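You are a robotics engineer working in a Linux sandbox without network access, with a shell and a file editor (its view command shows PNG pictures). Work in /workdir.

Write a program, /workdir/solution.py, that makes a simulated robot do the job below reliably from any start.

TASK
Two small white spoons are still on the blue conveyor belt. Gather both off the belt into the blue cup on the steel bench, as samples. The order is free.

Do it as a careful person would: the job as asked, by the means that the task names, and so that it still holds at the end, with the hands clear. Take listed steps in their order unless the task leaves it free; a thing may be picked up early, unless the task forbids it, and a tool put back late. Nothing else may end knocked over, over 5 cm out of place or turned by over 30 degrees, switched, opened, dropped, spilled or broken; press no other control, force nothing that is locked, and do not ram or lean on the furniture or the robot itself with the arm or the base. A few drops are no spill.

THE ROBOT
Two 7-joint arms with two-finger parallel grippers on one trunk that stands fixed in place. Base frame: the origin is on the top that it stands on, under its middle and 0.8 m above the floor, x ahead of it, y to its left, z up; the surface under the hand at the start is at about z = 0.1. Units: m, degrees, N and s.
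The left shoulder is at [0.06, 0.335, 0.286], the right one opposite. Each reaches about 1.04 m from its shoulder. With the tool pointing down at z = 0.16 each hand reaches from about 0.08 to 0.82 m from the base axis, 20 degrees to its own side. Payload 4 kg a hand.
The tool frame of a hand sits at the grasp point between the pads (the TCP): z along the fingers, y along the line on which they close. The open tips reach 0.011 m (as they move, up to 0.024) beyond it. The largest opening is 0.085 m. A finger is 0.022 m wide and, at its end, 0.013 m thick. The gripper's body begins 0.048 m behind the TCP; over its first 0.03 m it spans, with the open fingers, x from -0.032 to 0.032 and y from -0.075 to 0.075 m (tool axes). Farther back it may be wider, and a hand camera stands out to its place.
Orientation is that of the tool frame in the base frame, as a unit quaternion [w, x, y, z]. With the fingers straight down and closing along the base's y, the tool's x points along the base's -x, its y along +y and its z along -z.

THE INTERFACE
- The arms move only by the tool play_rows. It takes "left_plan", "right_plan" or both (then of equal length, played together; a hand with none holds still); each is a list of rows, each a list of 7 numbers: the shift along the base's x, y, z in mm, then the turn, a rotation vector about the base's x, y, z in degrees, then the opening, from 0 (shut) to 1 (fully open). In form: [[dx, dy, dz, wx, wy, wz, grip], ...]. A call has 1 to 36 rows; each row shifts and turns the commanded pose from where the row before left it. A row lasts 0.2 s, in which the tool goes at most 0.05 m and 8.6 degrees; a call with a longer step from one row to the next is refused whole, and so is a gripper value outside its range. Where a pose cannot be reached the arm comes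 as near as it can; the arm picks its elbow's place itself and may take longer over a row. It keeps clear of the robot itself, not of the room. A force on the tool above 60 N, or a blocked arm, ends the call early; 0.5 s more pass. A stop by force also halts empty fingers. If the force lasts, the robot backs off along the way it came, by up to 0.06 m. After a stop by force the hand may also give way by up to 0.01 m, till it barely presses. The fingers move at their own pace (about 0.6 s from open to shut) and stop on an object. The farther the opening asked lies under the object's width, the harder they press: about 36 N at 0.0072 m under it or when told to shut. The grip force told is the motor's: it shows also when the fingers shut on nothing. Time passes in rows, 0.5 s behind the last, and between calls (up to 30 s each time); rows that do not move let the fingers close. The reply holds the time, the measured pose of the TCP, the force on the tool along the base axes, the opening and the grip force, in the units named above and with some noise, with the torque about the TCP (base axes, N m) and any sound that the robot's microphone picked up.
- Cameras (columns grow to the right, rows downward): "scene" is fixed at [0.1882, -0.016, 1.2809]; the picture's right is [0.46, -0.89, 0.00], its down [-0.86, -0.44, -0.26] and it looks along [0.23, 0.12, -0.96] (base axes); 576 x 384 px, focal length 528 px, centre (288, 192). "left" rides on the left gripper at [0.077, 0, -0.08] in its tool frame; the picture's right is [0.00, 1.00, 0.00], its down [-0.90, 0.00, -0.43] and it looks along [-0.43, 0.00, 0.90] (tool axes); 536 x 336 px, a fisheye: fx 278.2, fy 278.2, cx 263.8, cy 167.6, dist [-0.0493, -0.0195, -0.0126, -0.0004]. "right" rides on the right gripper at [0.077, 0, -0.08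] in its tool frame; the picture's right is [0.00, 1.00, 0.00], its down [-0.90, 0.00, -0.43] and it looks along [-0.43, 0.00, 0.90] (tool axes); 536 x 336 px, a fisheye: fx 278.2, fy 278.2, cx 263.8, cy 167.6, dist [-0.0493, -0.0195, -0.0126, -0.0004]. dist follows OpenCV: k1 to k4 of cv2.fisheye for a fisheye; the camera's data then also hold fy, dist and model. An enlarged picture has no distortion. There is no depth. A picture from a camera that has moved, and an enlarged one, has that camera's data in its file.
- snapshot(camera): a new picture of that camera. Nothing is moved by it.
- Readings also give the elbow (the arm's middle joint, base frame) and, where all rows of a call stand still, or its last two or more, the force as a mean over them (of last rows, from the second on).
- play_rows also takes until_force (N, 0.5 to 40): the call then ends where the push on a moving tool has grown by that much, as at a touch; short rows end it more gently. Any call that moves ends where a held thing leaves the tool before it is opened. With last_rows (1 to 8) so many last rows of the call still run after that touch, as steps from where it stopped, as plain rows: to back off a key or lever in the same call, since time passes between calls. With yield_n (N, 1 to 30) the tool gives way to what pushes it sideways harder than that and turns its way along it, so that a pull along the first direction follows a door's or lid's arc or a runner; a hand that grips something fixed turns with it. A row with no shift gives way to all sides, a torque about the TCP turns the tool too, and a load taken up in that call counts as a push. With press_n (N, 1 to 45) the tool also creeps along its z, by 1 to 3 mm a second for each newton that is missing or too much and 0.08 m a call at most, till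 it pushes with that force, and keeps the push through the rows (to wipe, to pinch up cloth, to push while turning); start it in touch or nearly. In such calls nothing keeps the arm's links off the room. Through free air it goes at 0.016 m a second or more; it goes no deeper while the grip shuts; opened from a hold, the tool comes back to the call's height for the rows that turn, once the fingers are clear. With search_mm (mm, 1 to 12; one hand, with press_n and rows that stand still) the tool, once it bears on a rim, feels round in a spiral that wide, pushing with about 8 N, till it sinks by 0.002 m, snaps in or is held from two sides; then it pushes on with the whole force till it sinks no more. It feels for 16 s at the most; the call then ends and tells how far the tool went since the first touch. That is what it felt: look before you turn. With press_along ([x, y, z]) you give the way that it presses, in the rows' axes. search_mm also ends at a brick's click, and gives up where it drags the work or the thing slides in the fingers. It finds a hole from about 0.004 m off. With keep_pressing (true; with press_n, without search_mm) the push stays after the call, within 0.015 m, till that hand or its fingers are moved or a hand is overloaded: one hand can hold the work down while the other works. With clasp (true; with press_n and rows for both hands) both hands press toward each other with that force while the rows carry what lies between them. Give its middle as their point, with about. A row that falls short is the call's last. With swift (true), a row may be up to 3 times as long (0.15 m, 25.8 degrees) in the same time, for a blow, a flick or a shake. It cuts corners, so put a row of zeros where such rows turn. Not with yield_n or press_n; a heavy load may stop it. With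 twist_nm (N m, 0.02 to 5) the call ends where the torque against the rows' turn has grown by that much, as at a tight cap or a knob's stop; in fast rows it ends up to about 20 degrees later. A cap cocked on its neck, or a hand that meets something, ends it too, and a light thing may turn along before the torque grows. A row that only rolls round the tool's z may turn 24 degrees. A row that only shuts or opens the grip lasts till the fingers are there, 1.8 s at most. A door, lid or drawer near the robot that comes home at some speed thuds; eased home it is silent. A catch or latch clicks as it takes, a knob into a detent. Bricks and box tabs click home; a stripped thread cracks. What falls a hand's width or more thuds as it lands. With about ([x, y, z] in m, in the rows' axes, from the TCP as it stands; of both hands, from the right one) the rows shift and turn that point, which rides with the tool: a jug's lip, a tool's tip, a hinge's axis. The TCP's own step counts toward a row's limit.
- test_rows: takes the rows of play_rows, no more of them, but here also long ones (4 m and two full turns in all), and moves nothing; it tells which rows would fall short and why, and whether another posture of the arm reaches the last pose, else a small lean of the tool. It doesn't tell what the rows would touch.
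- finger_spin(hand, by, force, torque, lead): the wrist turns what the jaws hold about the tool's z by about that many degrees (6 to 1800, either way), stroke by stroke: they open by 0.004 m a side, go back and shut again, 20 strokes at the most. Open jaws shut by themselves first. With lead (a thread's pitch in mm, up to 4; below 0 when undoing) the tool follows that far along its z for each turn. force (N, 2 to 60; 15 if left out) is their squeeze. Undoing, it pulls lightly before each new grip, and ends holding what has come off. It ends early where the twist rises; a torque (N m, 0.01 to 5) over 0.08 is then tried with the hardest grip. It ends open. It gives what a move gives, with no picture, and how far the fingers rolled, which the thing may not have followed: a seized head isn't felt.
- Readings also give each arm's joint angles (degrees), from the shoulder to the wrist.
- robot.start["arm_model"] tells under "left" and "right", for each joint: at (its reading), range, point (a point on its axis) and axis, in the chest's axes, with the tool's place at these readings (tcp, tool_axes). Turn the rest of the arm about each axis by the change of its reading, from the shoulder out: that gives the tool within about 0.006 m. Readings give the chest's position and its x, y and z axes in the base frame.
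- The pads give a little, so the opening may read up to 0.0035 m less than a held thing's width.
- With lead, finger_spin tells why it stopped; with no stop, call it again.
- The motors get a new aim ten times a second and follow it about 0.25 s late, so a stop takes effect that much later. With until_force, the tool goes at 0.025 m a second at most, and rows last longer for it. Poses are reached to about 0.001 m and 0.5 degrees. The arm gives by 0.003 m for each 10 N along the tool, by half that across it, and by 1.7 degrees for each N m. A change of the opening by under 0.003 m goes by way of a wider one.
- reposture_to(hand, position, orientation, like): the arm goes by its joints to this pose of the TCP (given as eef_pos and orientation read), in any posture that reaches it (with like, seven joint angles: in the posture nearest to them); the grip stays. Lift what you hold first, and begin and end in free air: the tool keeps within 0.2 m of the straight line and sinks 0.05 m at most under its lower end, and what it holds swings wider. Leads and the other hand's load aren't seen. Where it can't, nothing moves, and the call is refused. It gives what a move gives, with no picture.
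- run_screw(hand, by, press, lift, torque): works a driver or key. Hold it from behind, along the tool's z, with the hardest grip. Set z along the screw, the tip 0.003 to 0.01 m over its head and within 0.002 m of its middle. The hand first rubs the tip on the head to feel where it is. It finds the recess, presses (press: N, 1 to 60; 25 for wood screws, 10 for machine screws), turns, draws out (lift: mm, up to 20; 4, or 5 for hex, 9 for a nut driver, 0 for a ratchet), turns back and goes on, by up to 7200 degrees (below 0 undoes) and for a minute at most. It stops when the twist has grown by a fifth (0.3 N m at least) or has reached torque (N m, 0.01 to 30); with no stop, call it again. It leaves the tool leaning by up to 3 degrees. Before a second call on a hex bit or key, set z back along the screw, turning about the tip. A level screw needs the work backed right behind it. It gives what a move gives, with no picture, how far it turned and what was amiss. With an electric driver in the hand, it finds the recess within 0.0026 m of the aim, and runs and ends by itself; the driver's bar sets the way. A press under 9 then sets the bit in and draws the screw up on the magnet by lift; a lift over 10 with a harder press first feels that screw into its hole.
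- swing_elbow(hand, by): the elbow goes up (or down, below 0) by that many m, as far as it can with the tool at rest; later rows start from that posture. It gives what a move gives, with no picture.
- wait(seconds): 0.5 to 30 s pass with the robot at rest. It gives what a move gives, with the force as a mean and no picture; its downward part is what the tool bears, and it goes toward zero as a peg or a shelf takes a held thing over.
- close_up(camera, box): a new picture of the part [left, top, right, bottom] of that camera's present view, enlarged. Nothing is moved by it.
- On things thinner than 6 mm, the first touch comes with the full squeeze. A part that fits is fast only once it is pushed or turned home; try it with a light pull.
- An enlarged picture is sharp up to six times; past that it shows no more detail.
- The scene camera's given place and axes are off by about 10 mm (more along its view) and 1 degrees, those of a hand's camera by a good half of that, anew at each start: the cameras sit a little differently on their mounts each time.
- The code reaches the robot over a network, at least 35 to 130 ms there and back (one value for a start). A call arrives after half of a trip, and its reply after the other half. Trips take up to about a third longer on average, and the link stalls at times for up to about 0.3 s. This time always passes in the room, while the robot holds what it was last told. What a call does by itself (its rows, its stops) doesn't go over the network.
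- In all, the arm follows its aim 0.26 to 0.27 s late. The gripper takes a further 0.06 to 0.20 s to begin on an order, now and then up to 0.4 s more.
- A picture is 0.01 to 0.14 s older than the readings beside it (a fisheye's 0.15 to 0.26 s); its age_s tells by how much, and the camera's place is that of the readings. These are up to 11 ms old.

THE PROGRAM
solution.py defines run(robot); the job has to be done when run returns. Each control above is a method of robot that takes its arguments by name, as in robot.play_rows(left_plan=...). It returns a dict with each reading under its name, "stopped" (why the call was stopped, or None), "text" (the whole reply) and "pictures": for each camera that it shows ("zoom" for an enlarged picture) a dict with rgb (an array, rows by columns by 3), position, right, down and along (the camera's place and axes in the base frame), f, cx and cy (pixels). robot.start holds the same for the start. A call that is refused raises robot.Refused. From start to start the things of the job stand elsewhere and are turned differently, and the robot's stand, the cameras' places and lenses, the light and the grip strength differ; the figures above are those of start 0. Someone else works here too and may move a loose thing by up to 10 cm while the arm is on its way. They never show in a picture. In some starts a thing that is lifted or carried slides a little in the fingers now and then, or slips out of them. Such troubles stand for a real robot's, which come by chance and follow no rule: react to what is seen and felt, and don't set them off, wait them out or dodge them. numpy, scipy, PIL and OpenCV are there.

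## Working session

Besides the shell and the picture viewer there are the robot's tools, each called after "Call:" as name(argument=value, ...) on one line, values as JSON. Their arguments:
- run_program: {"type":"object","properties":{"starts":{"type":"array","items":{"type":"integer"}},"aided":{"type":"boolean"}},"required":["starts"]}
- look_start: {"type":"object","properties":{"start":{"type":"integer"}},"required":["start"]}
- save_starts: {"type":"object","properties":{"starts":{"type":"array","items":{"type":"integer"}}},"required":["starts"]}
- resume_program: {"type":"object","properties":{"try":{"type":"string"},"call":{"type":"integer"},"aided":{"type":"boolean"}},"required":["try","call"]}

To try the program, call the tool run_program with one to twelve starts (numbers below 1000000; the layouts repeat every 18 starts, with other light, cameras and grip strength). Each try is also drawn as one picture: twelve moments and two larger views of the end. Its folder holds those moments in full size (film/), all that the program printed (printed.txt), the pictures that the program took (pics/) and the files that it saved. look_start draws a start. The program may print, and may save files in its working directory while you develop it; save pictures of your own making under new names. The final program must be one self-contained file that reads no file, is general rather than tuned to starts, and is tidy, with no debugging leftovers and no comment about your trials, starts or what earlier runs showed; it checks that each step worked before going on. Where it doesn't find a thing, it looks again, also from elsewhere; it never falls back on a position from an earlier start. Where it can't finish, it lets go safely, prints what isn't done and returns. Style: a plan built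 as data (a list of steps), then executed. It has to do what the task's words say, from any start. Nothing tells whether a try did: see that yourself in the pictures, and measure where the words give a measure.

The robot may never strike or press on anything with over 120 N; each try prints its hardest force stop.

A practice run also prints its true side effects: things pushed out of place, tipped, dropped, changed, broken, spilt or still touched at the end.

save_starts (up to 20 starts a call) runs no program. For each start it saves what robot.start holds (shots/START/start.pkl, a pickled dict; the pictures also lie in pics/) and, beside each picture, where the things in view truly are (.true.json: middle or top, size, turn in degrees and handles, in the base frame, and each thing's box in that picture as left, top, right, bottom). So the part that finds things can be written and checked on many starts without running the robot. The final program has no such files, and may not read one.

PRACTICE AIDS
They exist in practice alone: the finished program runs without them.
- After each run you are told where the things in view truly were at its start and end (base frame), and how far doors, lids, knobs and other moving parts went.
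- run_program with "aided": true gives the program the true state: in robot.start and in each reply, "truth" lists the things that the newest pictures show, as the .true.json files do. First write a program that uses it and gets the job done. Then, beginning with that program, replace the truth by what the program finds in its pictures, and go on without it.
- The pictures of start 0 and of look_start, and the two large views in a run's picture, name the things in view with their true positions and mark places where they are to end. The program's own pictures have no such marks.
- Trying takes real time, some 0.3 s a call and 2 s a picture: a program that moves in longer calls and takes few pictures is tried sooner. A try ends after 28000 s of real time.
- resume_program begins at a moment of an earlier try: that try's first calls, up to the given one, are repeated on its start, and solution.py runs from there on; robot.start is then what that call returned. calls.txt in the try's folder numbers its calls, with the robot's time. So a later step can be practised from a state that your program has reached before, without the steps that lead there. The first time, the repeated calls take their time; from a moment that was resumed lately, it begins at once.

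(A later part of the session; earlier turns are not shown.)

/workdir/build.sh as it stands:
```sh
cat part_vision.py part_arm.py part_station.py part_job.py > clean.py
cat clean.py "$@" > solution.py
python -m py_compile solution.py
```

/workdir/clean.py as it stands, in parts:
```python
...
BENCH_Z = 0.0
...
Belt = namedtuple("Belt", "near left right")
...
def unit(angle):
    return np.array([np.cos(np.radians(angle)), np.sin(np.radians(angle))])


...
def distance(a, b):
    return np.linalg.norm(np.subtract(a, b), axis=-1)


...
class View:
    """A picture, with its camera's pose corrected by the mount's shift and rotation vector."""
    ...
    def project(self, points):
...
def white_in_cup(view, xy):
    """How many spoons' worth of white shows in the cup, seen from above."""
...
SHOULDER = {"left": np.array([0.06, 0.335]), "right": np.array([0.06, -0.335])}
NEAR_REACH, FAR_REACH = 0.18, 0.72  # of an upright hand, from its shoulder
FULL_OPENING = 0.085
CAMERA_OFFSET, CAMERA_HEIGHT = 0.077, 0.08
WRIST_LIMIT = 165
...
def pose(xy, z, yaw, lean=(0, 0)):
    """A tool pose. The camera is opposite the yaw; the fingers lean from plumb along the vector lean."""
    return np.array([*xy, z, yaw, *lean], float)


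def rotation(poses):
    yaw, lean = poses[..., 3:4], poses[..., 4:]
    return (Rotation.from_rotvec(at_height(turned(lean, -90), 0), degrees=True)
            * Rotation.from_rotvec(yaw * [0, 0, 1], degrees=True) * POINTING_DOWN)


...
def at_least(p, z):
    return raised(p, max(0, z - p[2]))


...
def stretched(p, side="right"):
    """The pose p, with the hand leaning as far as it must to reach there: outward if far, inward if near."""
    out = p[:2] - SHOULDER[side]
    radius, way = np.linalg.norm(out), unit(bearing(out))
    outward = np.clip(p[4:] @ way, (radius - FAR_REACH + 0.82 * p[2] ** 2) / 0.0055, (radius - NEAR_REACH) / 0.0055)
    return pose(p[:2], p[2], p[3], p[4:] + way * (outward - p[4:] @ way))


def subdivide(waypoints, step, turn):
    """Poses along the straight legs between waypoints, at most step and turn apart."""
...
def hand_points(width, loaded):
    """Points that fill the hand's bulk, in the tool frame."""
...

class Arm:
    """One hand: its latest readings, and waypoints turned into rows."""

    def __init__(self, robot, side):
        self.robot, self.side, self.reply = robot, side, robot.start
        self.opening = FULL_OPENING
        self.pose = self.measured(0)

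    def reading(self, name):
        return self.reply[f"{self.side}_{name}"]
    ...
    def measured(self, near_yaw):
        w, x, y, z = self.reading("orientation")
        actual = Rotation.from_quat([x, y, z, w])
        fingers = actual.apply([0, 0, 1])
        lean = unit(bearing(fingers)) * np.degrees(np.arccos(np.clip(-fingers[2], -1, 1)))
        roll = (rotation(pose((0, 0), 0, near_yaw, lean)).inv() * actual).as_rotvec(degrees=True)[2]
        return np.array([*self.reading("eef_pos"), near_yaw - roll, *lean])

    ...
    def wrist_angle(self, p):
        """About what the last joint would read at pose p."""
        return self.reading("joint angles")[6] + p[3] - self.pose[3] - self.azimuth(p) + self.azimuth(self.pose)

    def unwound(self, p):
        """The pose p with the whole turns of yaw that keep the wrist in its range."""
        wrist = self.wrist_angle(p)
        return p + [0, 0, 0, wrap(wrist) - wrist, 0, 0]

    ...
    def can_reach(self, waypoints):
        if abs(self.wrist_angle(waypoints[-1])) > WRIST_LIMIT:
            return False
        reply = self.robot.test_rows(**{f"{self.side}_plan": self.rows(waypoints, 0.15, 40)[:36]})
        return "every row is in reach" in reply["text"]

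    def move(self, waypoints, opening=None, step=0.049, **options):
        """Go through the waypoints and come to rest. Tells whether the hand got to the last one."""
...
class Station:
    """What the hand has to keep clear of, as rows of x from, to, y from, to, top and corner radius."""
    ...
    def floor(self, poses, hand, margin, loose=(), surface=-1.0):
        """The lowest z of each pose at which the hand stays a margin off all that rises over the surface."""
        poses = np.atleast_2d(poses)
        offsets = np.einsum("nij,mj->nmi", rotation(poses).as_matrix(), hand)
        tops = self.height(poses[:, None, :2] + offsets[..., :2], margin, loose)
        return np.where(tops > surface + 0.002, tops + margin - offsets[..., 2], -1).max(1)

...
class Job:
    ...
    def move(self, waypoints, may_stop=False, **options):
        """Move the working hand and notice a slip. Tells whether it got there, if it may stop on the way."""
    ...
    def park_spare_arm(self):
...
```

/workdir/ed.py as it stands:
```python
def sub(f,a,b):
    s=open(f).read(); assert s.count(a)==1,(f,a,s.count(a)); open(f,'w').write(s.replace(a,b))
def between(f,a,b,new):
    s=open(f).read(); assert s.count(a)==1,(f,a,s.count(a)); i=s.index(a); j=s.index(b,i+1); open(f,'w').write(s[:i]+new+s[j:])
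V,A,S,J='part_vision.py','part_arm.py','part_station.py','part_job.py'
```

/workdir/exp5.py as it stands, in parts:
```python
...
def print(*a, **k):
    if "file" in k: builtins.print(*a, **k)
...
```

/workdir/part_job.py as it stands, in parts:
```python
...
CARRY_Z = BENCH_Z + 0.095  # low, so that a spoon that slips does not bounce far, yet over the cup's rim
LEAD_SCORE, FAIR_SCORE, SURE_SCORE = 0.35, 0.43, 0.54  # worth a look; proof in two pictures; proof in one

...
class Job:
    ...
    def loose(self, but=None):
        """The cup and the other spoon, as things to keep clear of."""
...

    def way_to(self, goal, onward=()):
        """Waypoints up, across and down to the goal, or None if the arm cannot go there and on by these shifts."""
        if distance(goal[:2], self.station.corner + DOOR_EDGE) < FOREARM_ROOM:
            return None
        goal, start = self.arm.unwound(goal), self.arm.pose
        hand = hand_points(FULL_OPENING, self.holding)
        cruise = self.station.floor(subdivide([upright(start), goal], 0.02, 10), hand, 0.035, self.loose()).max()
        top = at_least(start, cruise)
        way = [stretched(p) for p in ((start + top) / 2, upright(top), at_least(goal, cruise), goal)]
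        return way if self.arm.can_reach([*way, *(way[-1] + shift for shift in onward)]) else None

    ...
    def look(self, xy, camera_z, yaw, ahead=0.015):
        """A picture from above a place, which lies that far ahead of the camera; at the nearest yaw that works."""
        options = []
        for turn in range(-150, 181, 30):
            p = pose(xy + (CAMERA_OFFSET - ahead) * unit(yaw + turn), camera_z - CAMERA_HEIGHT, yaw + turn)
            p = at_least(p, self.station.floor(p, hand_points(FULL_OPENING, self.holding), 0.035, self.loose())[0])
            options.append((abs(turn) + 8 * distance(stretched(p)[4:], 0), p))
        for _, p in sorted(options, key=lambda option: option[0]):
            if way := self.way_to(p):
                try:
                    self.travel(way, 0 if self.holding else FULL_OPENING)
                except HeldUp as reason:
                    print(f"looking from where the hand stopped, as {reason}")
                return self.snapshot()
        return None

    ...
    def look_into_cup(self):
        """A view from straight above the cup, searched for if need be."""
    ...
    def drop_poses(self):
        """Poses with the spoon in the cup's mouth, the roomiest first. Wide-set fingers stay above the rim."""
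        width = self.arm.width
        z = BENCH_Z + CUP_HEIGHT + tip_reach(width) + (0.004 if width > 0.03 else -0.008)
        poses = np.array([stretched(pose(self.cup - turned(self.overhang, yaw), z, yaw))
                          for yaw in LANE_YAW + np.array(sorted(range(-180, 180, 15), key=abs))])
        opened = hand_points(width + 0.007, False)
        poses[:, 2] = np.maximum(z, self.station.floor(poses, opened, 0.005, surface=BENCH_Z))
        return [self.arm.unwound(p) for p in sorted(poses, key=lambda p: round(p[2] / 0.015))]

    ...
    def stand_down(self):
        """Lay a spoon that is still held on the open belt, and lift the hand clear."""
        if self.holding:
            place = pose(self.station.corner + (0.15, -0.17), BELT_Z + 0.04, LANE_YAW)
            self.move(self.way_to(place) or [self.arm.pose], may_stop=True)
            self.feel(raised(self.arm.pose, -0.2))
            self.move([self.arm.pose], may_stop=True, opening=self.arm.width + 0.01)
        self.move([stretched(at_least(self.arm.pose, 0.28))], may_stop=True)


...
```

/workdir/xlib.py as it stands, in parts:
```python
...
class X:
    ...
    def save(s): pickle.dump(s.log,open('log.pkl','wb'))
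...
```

Call:
resume_program(try="020_start118", call=38)

```text
start 118: the program ran to its end; ended at 59 s after 10 calls; force stops 0; side effects: none; picture: runs/021_start118/film.png
truly, at the start (base frame, m): plastic spoon middle [0.538, -0.038, 0.103], turned 22.0 degrees; sample cup middle [0.139, 0.217, 0.028], turned 28.0 degrees; plastic spoon middle [0.538, -0.117, 0.103], turned -26.0 degrees; encoder arm middle [0.331, 0.081, 0.129], turned to -0.0 degrees (shut 0.0, open 100.0); measuring wheel middle [0.315, 0.044, 0.132], turned to -0.0 degrees (shut 0.0, open 360.0); pressure knob middle [0.5, 0.484, 0.232], turned to 180.0 degrees (shut 0.0, open 180.0); tub lid middle [0.3, 0.355, 0.056], turned -90.0 degrees; catch tray middle [0.254, -0.121, 0.025], turned -90.0 degrees; air shut-off valve middle [0.5, 0.55, 0.231], turned to 90.0 degrees (shut 0.0, open 90.0); batch tub middle [0.3, 0.355, 0.029], turned -90.0 degrees; sensor cable middle [0.642, -0.453, 0.14]; air hose middle [0.771, 0.325, 0.151]; valve cable middle [0.733, 0.33, 0.088]; scorched spoon middle [0.329, -0.395, 0.007], turned -93.0 degrees; condensate cup middle [0.5, 0.489, 0.035], turned -90.0 degrees
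truly, at the end (base frame, m): plastic spoon middle [0.142, 0.214, 0.007], turned -24.0 degrees; sample cup middle [0.139, 0.217, 0.028], turned 28.0 degrees; plastic spoon middle [0.538, -0.117, 0.103], turned -26.0 degrees; tub lid middle [0.3, 0.355, 0.056], turned -90.0 degrees; batch tub middle [0.3, 0.355, 0.029], turned -90.0 degrees; encoder arm middle [0.331, 0.081, 0.129], turned to -0.0 degrees (shut 0.0, open 100.0); tare key middle [0.162, 0.457, 0.036], slid to -0.0 (shut 0.0, open 0.002); measuring wheel middle [0.315, 0.044, 0.132], turned to -0.0 degrees (shut 0.0, open 360.0); air shut-off valve middle [0.5, 0.55, 0.231], turned to 90.0 degrees (shut 0.0, open 90.0); spray bottle trigger middle [0.518, 0.734, 0.225], turned to -0.0 degrees (shut 0.0, open 20.0); bench scale middle [0.23, 0.5, 0.021], turned -90.0 degrees; pressure knob middle [0.5, 0.484, 0.232], turned to 180.0 degrees (shut 0.0, open 180.0); sample tray middle [0.0, 0.5, 0.006], turned -90.0 degrees; catch tray middle [0.254, -0.121, 0.025], turned -90.0 degrees; pre-inked stamp middle [0.29, 0.7, 0.038], turned -90.0 degrees; spray bottle middle [0.53, 0.7, 0.135], turned -70.0 degrees
truly, parts that move: encoder arm turns from 0 (shut) to 100 (open) degrees: -0 at the start, -0 to -0 on the way, -0 at the end; measuring wheel turns from 0 (shut) to 360 (open) degrees: -0 at the start, -0 to -0 on the way, -0 at the end; pressure knob turns from 0 (shut) to 180 (open) degrees: 180 at the start, 180 to 180 on the way, 180 at the end; air shut-off valve turns from 0 (shut) to 90 (open) degrees: 90 at the start, 90 to 90 on the way, 90 at the end; spray bottle trigger turns from 0 (shut) to 20 (open) degrees: -0 at the start, -0 to -0 on the way, -0 at the end; front pusher slides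 from 0 (shut) to 60 (open) mm: 0 at the start, 0 to 0 on the way, 0 at the end; tare key slides from 0 (shut) to 2 (open) mm: -0 at the start, -0 to -0 on the way, -0 at the end
right_eef_pos [0.1366, 0.2159, 0.0943]
right_orientation [0.0, 0.793, 0.609, 0.001]
right_joint angles [72.8, 45.9, -16.5, 80.5, 14.4, 55.7, -17.6]
right_elbow [0.1528, -0.041, 0.5807]
left_eef_pos [0.3031, 0.6294, 0.4202]
left_joint angles [-49.9, 9.9, 1.7, 74.7, -0.4, 95.4, 160.2]
left_elbow [0.105, 0.3891, 0.6995]
right_width 0.0451
time_s: 57.5
left_eef_pos: [0.3031, 0.6294, 0.4202]
left_orientation: [0.0, -0.583, 0.813, -0.001]
left_force: [0.9, 0.1, 0.1]
left_wrist_torque: [0.0, 0.01, -0.02]
left_width: 0.0854
left_gripper_force: 0.1
left_joint angles: [-49.9, 9.9, 1.7, 74.7, -0.4, 95.4, 160.2]
left_elbow: [0.105, 0.3891, 0.6995]
right_eef_pos: [0.1366, 0.2159, 0.0943]
right_orientation: [0.001, 0.793, 0.609, 0.001]
right_force: [0.6, 0.2, 0.7]
right_wrist_torque: [-0.01, 0.0, 0.01]
right_width: 0.0451
right_gripper_force: 0.1
right_joint angles: [72.8, 45.9, -16.5, 80.5, 14.4, 55.7, -17.6]
right_elbow: [0.1528, -0.041, 0.5807]
right hand out of reach, approached as far as the arm can: row 1 (row 1: the arm would meet the other arm; short by 0.011 m and 0.0 degrees)
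right joints allow a turn about the tool's z of: [190.0, 0.0]
chest position: [0.0001, 0.0, 0.2857]
chest axes: [[1.0, 0.0, 0.0], [0.0, 1.0, 0.0], [0
still every row is in reach
up right hand would fall short: row 1, 2, 3, 4, 5, 6, 7, 8, 9, 10 (row 1: the arm would meet the other arm; short by 0.01 m and 0.0 degrees; another posture of the arm reaches the last pose)
up+x every row is in reach
up-y every row is in reach
up+x-y every row is in reach
+x-y every row is in reach
turn+ right hand would fall short: row 1, 2, 3, 4, 5, 6, 7, 8, 9, 10 (row 1: the arm would meet the other arm; short by 0.0 m and 5.0 degrees; no clear posture reaches the last pose from here; it does with the tool turned by [3.0, 15.0,
turn- every row is in reach
lean every row is in reach
```

```bash
cd /workdir && cat > exp6.py <<'E'

def run(robot):
    import pickle
    job = Job(robot); job.park_spare_arm(); arm = job.arm
    arm.move([at_least(arm.pose, 0.33)]); arm.move([pose((0.3, 0.1), 0.3, -90)]); arm.move([pose((0.24, 0.12), 0.25, -90)])
    out = []
    cups = [(0.049,0.209),(0.139,0.217),(0.176,0.249),(0.098,0.189),(0.041,0.16),(0.139,0.003),(0.109,-0.061),(0.062,0.131)]
    for c in cups:
        line = []
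        for yaw in range(-270, 90, 15):
            p = arm.unwound(pose(c, 0.08, yaw))
            if abs(arm.wrist_angle(p)) > WRIST_LIMIT: line.append("  .    "); continue
            side = pose((0.24, 0.12), 0.08, p[3])
            a = arm.can_reach([at_least(side, 0.25), side, p])
            b = a and arm.can_reach([at_least(side, 0.25), side, p, at_least(p, 0.13), at_least(p, 0.18), at_least(p, 0.23)])
            pts = p[:2] + rotation(p).apply(hand_points(FULL_OPENING, False))[:, :2]
            dl, dp = distance(pts, SHOULDER["left"]).min(), distance(pts, 0).min()
            out.append((c, yaw, a, b, dl, dp))
            line.append("%s%3d/%-3d" % ("+" if b else "o" if a else "x", 1000 * dl, 1000 * dp))
        print(c, " ".join(line))
    pickle.dump(out, open("guard.pkl", "wb"))
E
sh build.sh exp6.py
```

```text
(no output)
```

Call:
run_program(starts=[10], aided=true)

```text
start 10: the program ran to its end; ended at 27 s after 334 calls; force stops 0; side effects: none; picture: runs/022_start10/film.png
truly, at the start (base frame, m): plastic spoon middle [0.538, -0.038, 0.103], turned 22.0 degrees; sample cup middle [0.139, 0.217, 0.028], turned 28.0 degrees; plastic spoon middle [0.538, -0.117, 0.103], turned -26.0 degrees; encoder arm middle [0.331, 0.081, 0.129], turned to -0.0 degrees (shut 0.0, open 100.0); measuring wheel middle [0.315, 0.044, 0.132], turned to -0.0 degrees (shut 0.0, open 360.0); sensor cable middle [0.642, -0.453, 0.14]; scorched spoon middle [0.329, -0.395, 0.007], turned -93.0 degrees; tub lid middle [0.3, 0.355, 0.056], turned -90.0 degrees; catch tray middle [0.254, -0.121, 0.025], turned -90.0 degrees; pressure knob middle [0.5, 0.484, 0.232], turned to 180.0 degrees (shut 0.0, open 180.0); inspection dish middle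 [0.295, -0.425, 0.008], turned -90.0 degrees; batch tub middle [0.3, 0.355, 0.029], turned -90.0 degrees; sensor cable middle [0.805, -0.463, 0.14]; main switch middle [0.321, -0.555, 0.082], turned to 90.0 degrees (shut 0.0, open 90.0); scorched spoon middle [0.264, -0.456, 0.007], turned 86.0 degrees
truly, at the end (base frame, m): plastic spoon middle [0.538, -0.038, 0.103], turned 22.0 degrees; sample cup middle [0.139, 0.217, 0.028], turned 28.0 degrees; plastic spoon middle [0.538, -0.117, 0.103], turned -26.0 degrees; encoder arm middle [0.331, 0.081, 0.129], turned to -0.0 degrees (shut 0.0, open 100.0); measuring wheel middle [0.315, 0.044, 0.132], turned to -0.0 degrees (shut 0.0, open 360.0); air shut-off valve middle [0.5, 0.55, 0.231], turned to 90.0 degrees (shut 0.0, open 90.0); pressure knob middle [0.5, 0.484, 0.232], turned to 180.0 degrees (shut 0.0, open 180.0); spray bottle trigger middle [0.518, 0.734, 0.225], turned to -0.0 degrees (shut 0.0, open 20.0); tub lid middle [0.3, 0.355, 0.056], turned -90.0 degrees; batch tub middle [0.3, 0.355, 0.029], turned -90.0 degrees; catch tray middle [0.254, -0.121, 0.025], turned -90.0 degrees; pre-inked stamp middle [0.29, 0.7, 0.038], turned -90.0 degrees; spray bottle middle [0.53, 0.7, 0.135], turned -70.0 degrees; tare key middle [0.162, 0.457, 0.036], slid to -0.0 (shut 0.0, open 0.002); marker pen middle [0.34, 0.62, 0.009], turned -10.0 degrees; sponge middle [0.4, 0.7, 0.016]
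truly, parts that move: encoder arm turns from 0 (shut) to 100 (open) degrees: -0 at the start, -0 to -0 on the way, -0 at the end; measuring wheel turns from 0 (shut) to 360 (open) degrees: -0 at the start, -0 to -0 on the way, -0 at the end; pressure knob turns from 0 (shut) to 180 (open) degrees: 180 at the start, 180 to 180 on the way, 180 at the end; main switch turns from 0 (shut) to 90 (open) degrees: 90 at the start, 90 to 90 on the way, 90 at the end; air shut-off valve turns from 0 (shut) to 90 (open) degrees: 90 at the start, 90 to 90 on the way, 90 at the end; spray bottle trigger turns from 0 (shut) to 20 (open) degrees: -0 at the start, -0 to -0 on the way, -0 at the end; tare key slides from 0 (shut) to 2 (open) mm: -0 at the start, -0 to -0 on the way, -0 at the end
(0.049, 0.209)   .       .     o 69/123 o 63/136 o 53/137 x 49/139 x 51/137 o 50/141 x 54/152 x 35/157 x 34/158 x 27/161 x 29/159 x 33/159 x 32/153 x 46/143 o 53/137 x 49/139 x 51/137 o 50/140 o 61/125 + 66/120 + 71/117 + 71/117
(0.139, 0.217)   .     + 86/168 + 89/182 + 86/180 + 86/182 + 81/180 + 74/186 + 65/196 o 67/202 o 65/202 + 68/204 o 58/201 x 47/199 x 46/193 x 45/183 x 43/180 x 49/182 o 51/180 o 68/177 + 65/165 o 67/163 o 65/159 + 68/160   .    
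(0.176, 0.249)   .     + 84/217 + 88/229 + 89/228 + 90/228 + 88/228 + 85/235 + 81/244 + 69/249 + 67/249 o 68/250 + 68/248 + 66/245 o 51/238 x 53/229 x 45/228 x 46/228 o 51/228 o 50/220 o 63/211 + 69/210 o 67/206 o 68/206   .    
(0.098, 0.189)   .     + 97/121 + 95/133 + 95/136 + 88/137 + 79/135 + 73/139 + 75/150 + 73/155 + 80/156 o 62/159 o 56/157 x 52/157 x 53/151 x 53/142 o 56/136 + 63/137 + 79/135 + 73/139 o 75/124 + 73/118 + 80/115 + 89/115   .    
(0.041, 0.16)   .       .     +117/75  +111/92  +101/88  + 99/90  +100/88  +100/93  + 95/103 + 83/109 + 83/109 + 77/112 + 78/109 + 81/110 + 82/103 + 92/94  +101/88  + 99/90  +100/88  +100/93  +109/76  +116/70  +120/67  +121/68 
(0.139, 0.003)   .     +288/61  +285/67  +283/76  +277/83  +267/83  +264/86  +266/83  +264/84  +260/77  +249/69  +247/62  +242/64  +244/61  +243/67  +246/52  +251/44  +263/42  +264/42  +266/40  +264/45  +269/50  +279/69    .    
(0.109, -0.061)   .     +344/63  +343/70  +338/69  +329/71  +322/69  +322/70  +322/63  +323/56  +312/47  +305/49  +303/47  +300/54  +300/40  +303/30  +305/28  +312/27  +322/27  +322/31  +322/38  +323/56  +330/47  +338/49    .    
(0.062, 0.131)   .       .     +148/69  +142/68  +132/69  +126/68  +129/71  +126/82  +129/87  +114/88  +109/91  +106/89  +107/89  +105/84  +109/78  +113/68  +127/69  +126/68  +129/71  +126/62  +131/50  +141/50  +147/47  +148/46
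```

```bash
cd /workdir && cat > t19.py <<'E'
import json, sys
from PIL import Image
from clean import *
def load(p):
    d = json.load(open(p + ".json")); d["rgb"] = np.array(Image.open(p + ".png").convert("RGB"))
    for k in ("position","right","down","along"): d[k] = np.array(d[k])
    return d
outs = []
for p in ("runs/019_start109/pics/000_scene", "runs/020_start123/pics/000_scene"):
    d = load(p); v = View(d); im = cv2.resize(d["rgb"], None, fx=2, fy=2, interpolation=cv2.INTER_CUBIC)
    for c in ((0,0),(-0.05,0),(0.06,0.335),(0.06,-0.335)):
        for z in (0, 0.1, 0.2, 0.3):
            q = v.project(np.array([*c, z])) * 2
            cv2.circle(im, tuple(int(x) for x in q), 3, (255,0,0) if c!=(-0.05,0) else (0,255,0), -1)
    outs.append(im[200:, 350:])
Image.fromarray(np.hstack(outs)).save("m.png")
E
python t19.py; cat runs/019_start109/pics/000_scene.json | head -c 600
```

```text
{"position": [0.1751, 0.1301, 1.0179], "right": [-0.924, -0.3824, 0.0], "down": [-0.3706, 0.8956, -0.2461], "along": [0.0941, -0.2274, -0.9693], "f": 505.7, "cx": 288.0, "cy": 192.0, "age_s": 0.014}
```

View /workdir/m.png

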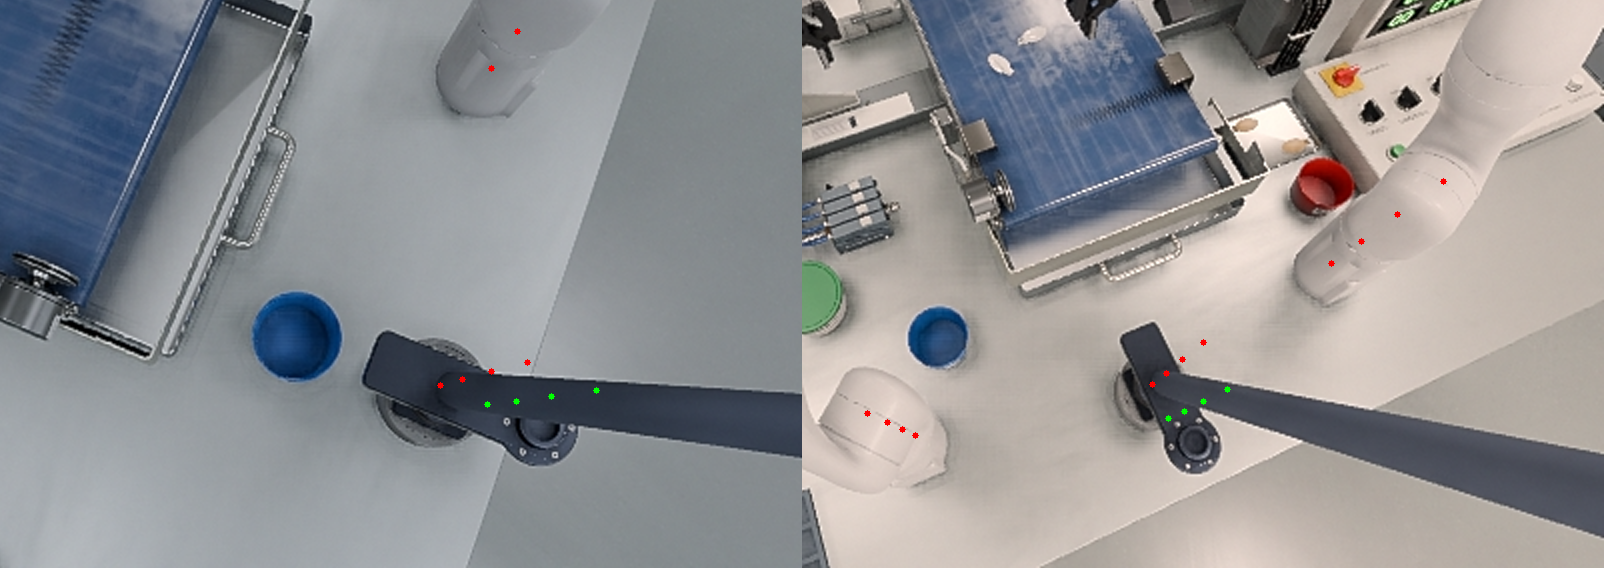

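```bash
cd /workdir && python - <<'E'
from ed import *
sub(A,'''NEAR_REACH, FAR_REACH = 0.18, 0.72  # of an upright hand, from its shoulder
''','''NEAR_REACH, FAR_REACH = 0.18, 0.72  # of an upright hand, from its shoulder
BASE_ROOM = 0.08  # round the left arm's base; any nearer, and its shoulder bars the right hand's way up
''')
sub(A,'''class Arm:
''','''def cramp(p):
    """How far the hand at pose p reaches into the room round the left arm's base."""
    bulk = p[:2] + rotation(p).apply(hand_points(FULL_OPENING, False))[:, :2]
    return max(0, BASE_ROOM - distance(bulk, SHOULDER["left"]).min())


class Arm:
''')
sub(J,'''    def way_to(self, goal, onward=()):
''','''    def work_free(self):
        """Where the robot itself bars the way straight up, lift the hand on the steepest slant that is free."""
        start, hand = self.arm.pose, hand_points(self.arm.width, self.holding)
        top = stretched(at_least(start, CLEAR_Z))
        if self.station is None or self.arm.can_reach(subdivide([start, top], 0.01, 8)[1:]):
            return
        for aside, heading in product((0.04, 0.08, 0.14), (-45, -90, 0)):
            way = subdivide([start, top + aside * np.pad(unit(heading), (0, 4))], 0.01, 8)[1:]
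            if (self.station.floor(way, hand, 0.003, self.loose()) <= way[:, 2])[2:].all() and self.arm.can_reach(way):
                self.move(way[-1:], may_stop=True, step=0.005, until_force=5)
                return

    def way_to(self, goal, onward=()):
''')
sub(J,'''LEAD_SCORE, FAIR_SCORE''','''CLEAR_Z = BENCH_Z + 0.23  # over the things between the belt and the robot
LEAD_SCORE, FAIR_SCORE''')
sub(J,'''        options = []
        for turn in range(-150, 181, 30):
''','''        self.work_free()
        options = []
        for turn in range(-150, 181, 30):
''')
sub(J,'''            options.append((abs(turn) + 8 * distance(stretched(p)[4:], 0), p))
''','''            options.append((abs(turn) + 8 * distance(stretched(p)[4:], 0) + 5000 * cramp(p), p))
''')
sub(J,'''sorted(poses, key=lambda p: round(p[2] / 0.015))]''','''sorted(poses, key=lambda p: (round(p[2] / 0.015), round(cramp(p) / 0.01)))]''')
sub(J,'''        self.move([stretched(at_least(self.arm.pose, 0.28))], may_stop=True)
''','''        self.work_free()
        self.move([stretched(at_least(self.arm.pose, 0.28))], may_stop=True)
''')
E
grep -n "round(cramp" part_job.py | awk '{print length($0)}'
cat > exp6.py <<'E'

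def run(robot):
    np.set_printoptions(precision=4, suppress=True, linewidth=200)
    job = Job(robot); job.arm.pose = job.arm.measured(-90); job.arm.opening = job.arm.width
    job.station = Station(Belt(0.29, 0.06, -0.27)); job.cup = np.array([0.139, 0.217])
    print(job.arm.pose, cramp(job.arm.pose))
    job.work_free(); print(job.arm.pose, job.arm.reply["stopped"], cramp(job.arm.pose))
    v = job.look_into_cup(); print(job.arm.pose, job.cup, white_in_cup(v, job.cup))
E
sh build.sh exp6.py; grep -h "end survey_belt" runs/018_start11/trace.txt | sed 's/.* in 0//' | head -2
```

```text
124
 [ 0.286  0.055 -0.293] [ 0.0011  0.0007 -0.0021 -0.0004  0.0028 -0.0031]
```

Call:
resume_program(try="020_start118", call=38)

```text
start 118: the program ran to its end; ended at 67 s after 8 calls; force stops 0; side effects: none; picture: runs/023_start118/film.png
truly, at the start (base frame, m): plastic spoon middle [0.538, -0.038, 0.103], turned 22.0 degrees; sample cup middle [0.139, 0.217, 0.028], turned 28.0 degrees; plastic spoon middle [0.538, -0.117, 0.103], turned -26.0 degrees; encoder arm middle [0.331, 0.081, 0.129], turned to -0.0 degrees (shut 0.0, open 100.0); measuring wheel middle [0.315, 0.044, 0.132], turned to -0.0 degrees (shut 0.0, open 360.0); pressure knob middle [0.5, 0.484, 0.232], turned to 180.0 degrees (shut 0.0, open 180.0); tub lid middle [0.3, 0.355, 0.056], turned -90.0 degrees; catch tray middle [0.254, -0.121, 0.025], turned -90.0 degrees; air shut-off valve middle [0.5, 0.55, 0.231], turned to 90.0 degrees (shut 0.0, open 90.0); batch tub middle [0.3, 0.355, 0.029], turned -90.0 degrees; sensor cable middle [0.642, -0.453, 0.14]; air hose middle [0.771, 0.325, 0.151]; valve cable middle [0.733, 0.33, 0.088]; scorched spoon middle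 [0.329, -0.395, 0.007], turned -93.0 degrees; condensate cup middle [0.5, 0.489, 0.035], turned -90.0 degrees
truly, at the end (base frame, m): plastic spoon middle [0.142, 0.214, 0.007], turned -24.0 degrees; sample cup middle [0.139, 0.217, 0.028], turned 28.0 degrees; plastic spoon middle [0.538, -0.117, 0.103], turned -26.0 degrees; encoder arm middle [0.331, 0.081, 0.129], turned to -0.0 degrees (shut 0.0, open 100.0); measuring wheel middle [0.315, 0.044, 0.132], turned to -0.0 degrees (shut 0.0, open 360.0); air shut-off valve middle [0.5, 0.55, 0.231], turned to 90.0 degrees (shut 0.0, open 90.0); tub lid middle [0.3, 0.355, 0.056], turned -90.0 degrees; pressure knob middle [0.5, 0.484, 0.232], turned to 180.0 degrees (shut 0.0, open 180.0); batch tub middle [0.3, 0.355, 0.029], turned -90.0 degrees; tare key middle [0.162, 0.457, 0.036], slid to -0.0 (shut 0.0, open 0.002); catch tray middle [0.254, -0.121, 0.025], turned -90.0 degrees; pre-inked stamp middle [0.29, 0.7, 0.038], turned -90.0 degrees; spray bottle middle [0.53, 0.7, 0.135], turned -70.0 degrees; bench scale middle [0.23, 0.5, 0.021], turned -90.0 degrees; marker pen middle [0.34, 0.62, 0.009], turned -10.0 degrees; sponge middle [0.4, 0.7, 0.016]
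truly, parts that move: encoder arm turns from 0 (shut) to 100 (open) degrees: -0 at the start, -0 to -0 on the way, -0 at the end; measuring wheel turns from 0 (shut) to 360 (open) degrees: -0 at the start, -0 to -0 on the way, -0 at the end; pressure knob turns from 0 (shut) to 180 (open) degrees: 180 at the start, 180 to 180 on the way, 180 at the end; air shut-off valve turns from 0 (shut) to 90 (open) degrees: 90 at the start, 90 to 90 on the way, 90 at the end; tare key slides from 0 (shut) to 2 (open) mm: -0 at the start, -0 to -0 on the way, -0 at the end
[   0.1366    0.2159    0.0943 -104.9537    0.1607   -0.0211] 0.023631342363243435
[   0.1658    0.1868    0.2304 -104.9537    0.1607   -0.0211] None 0
[  0.1384   0.1551   0.2099 -90.      -0.081   -0.081 ] [0.1397 0.2184] 0.9442558274639413
```

```bash
cd /workdir && python - <<'E'
from ed import *
sub(J,'''        return [self.arm.unwound(p) for p in sorted(poses, key=lambda p: (round(p[2] / 0.015), round(cramp(p) / 0.01)))]
''','''        return sorted(map(self.arm.unwound, poses), key=lambda p: (round(p[2] / 0.015), round(cramp(p) / 0.01)))
''')
E
sh build.sh && cmp clean.py solution.py && awk 'length>120{print FILENAME": "FNR": "length}' solution.py
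cat > chk.py <<'E'
E
rm chk.py
```

```text
(no output)
```

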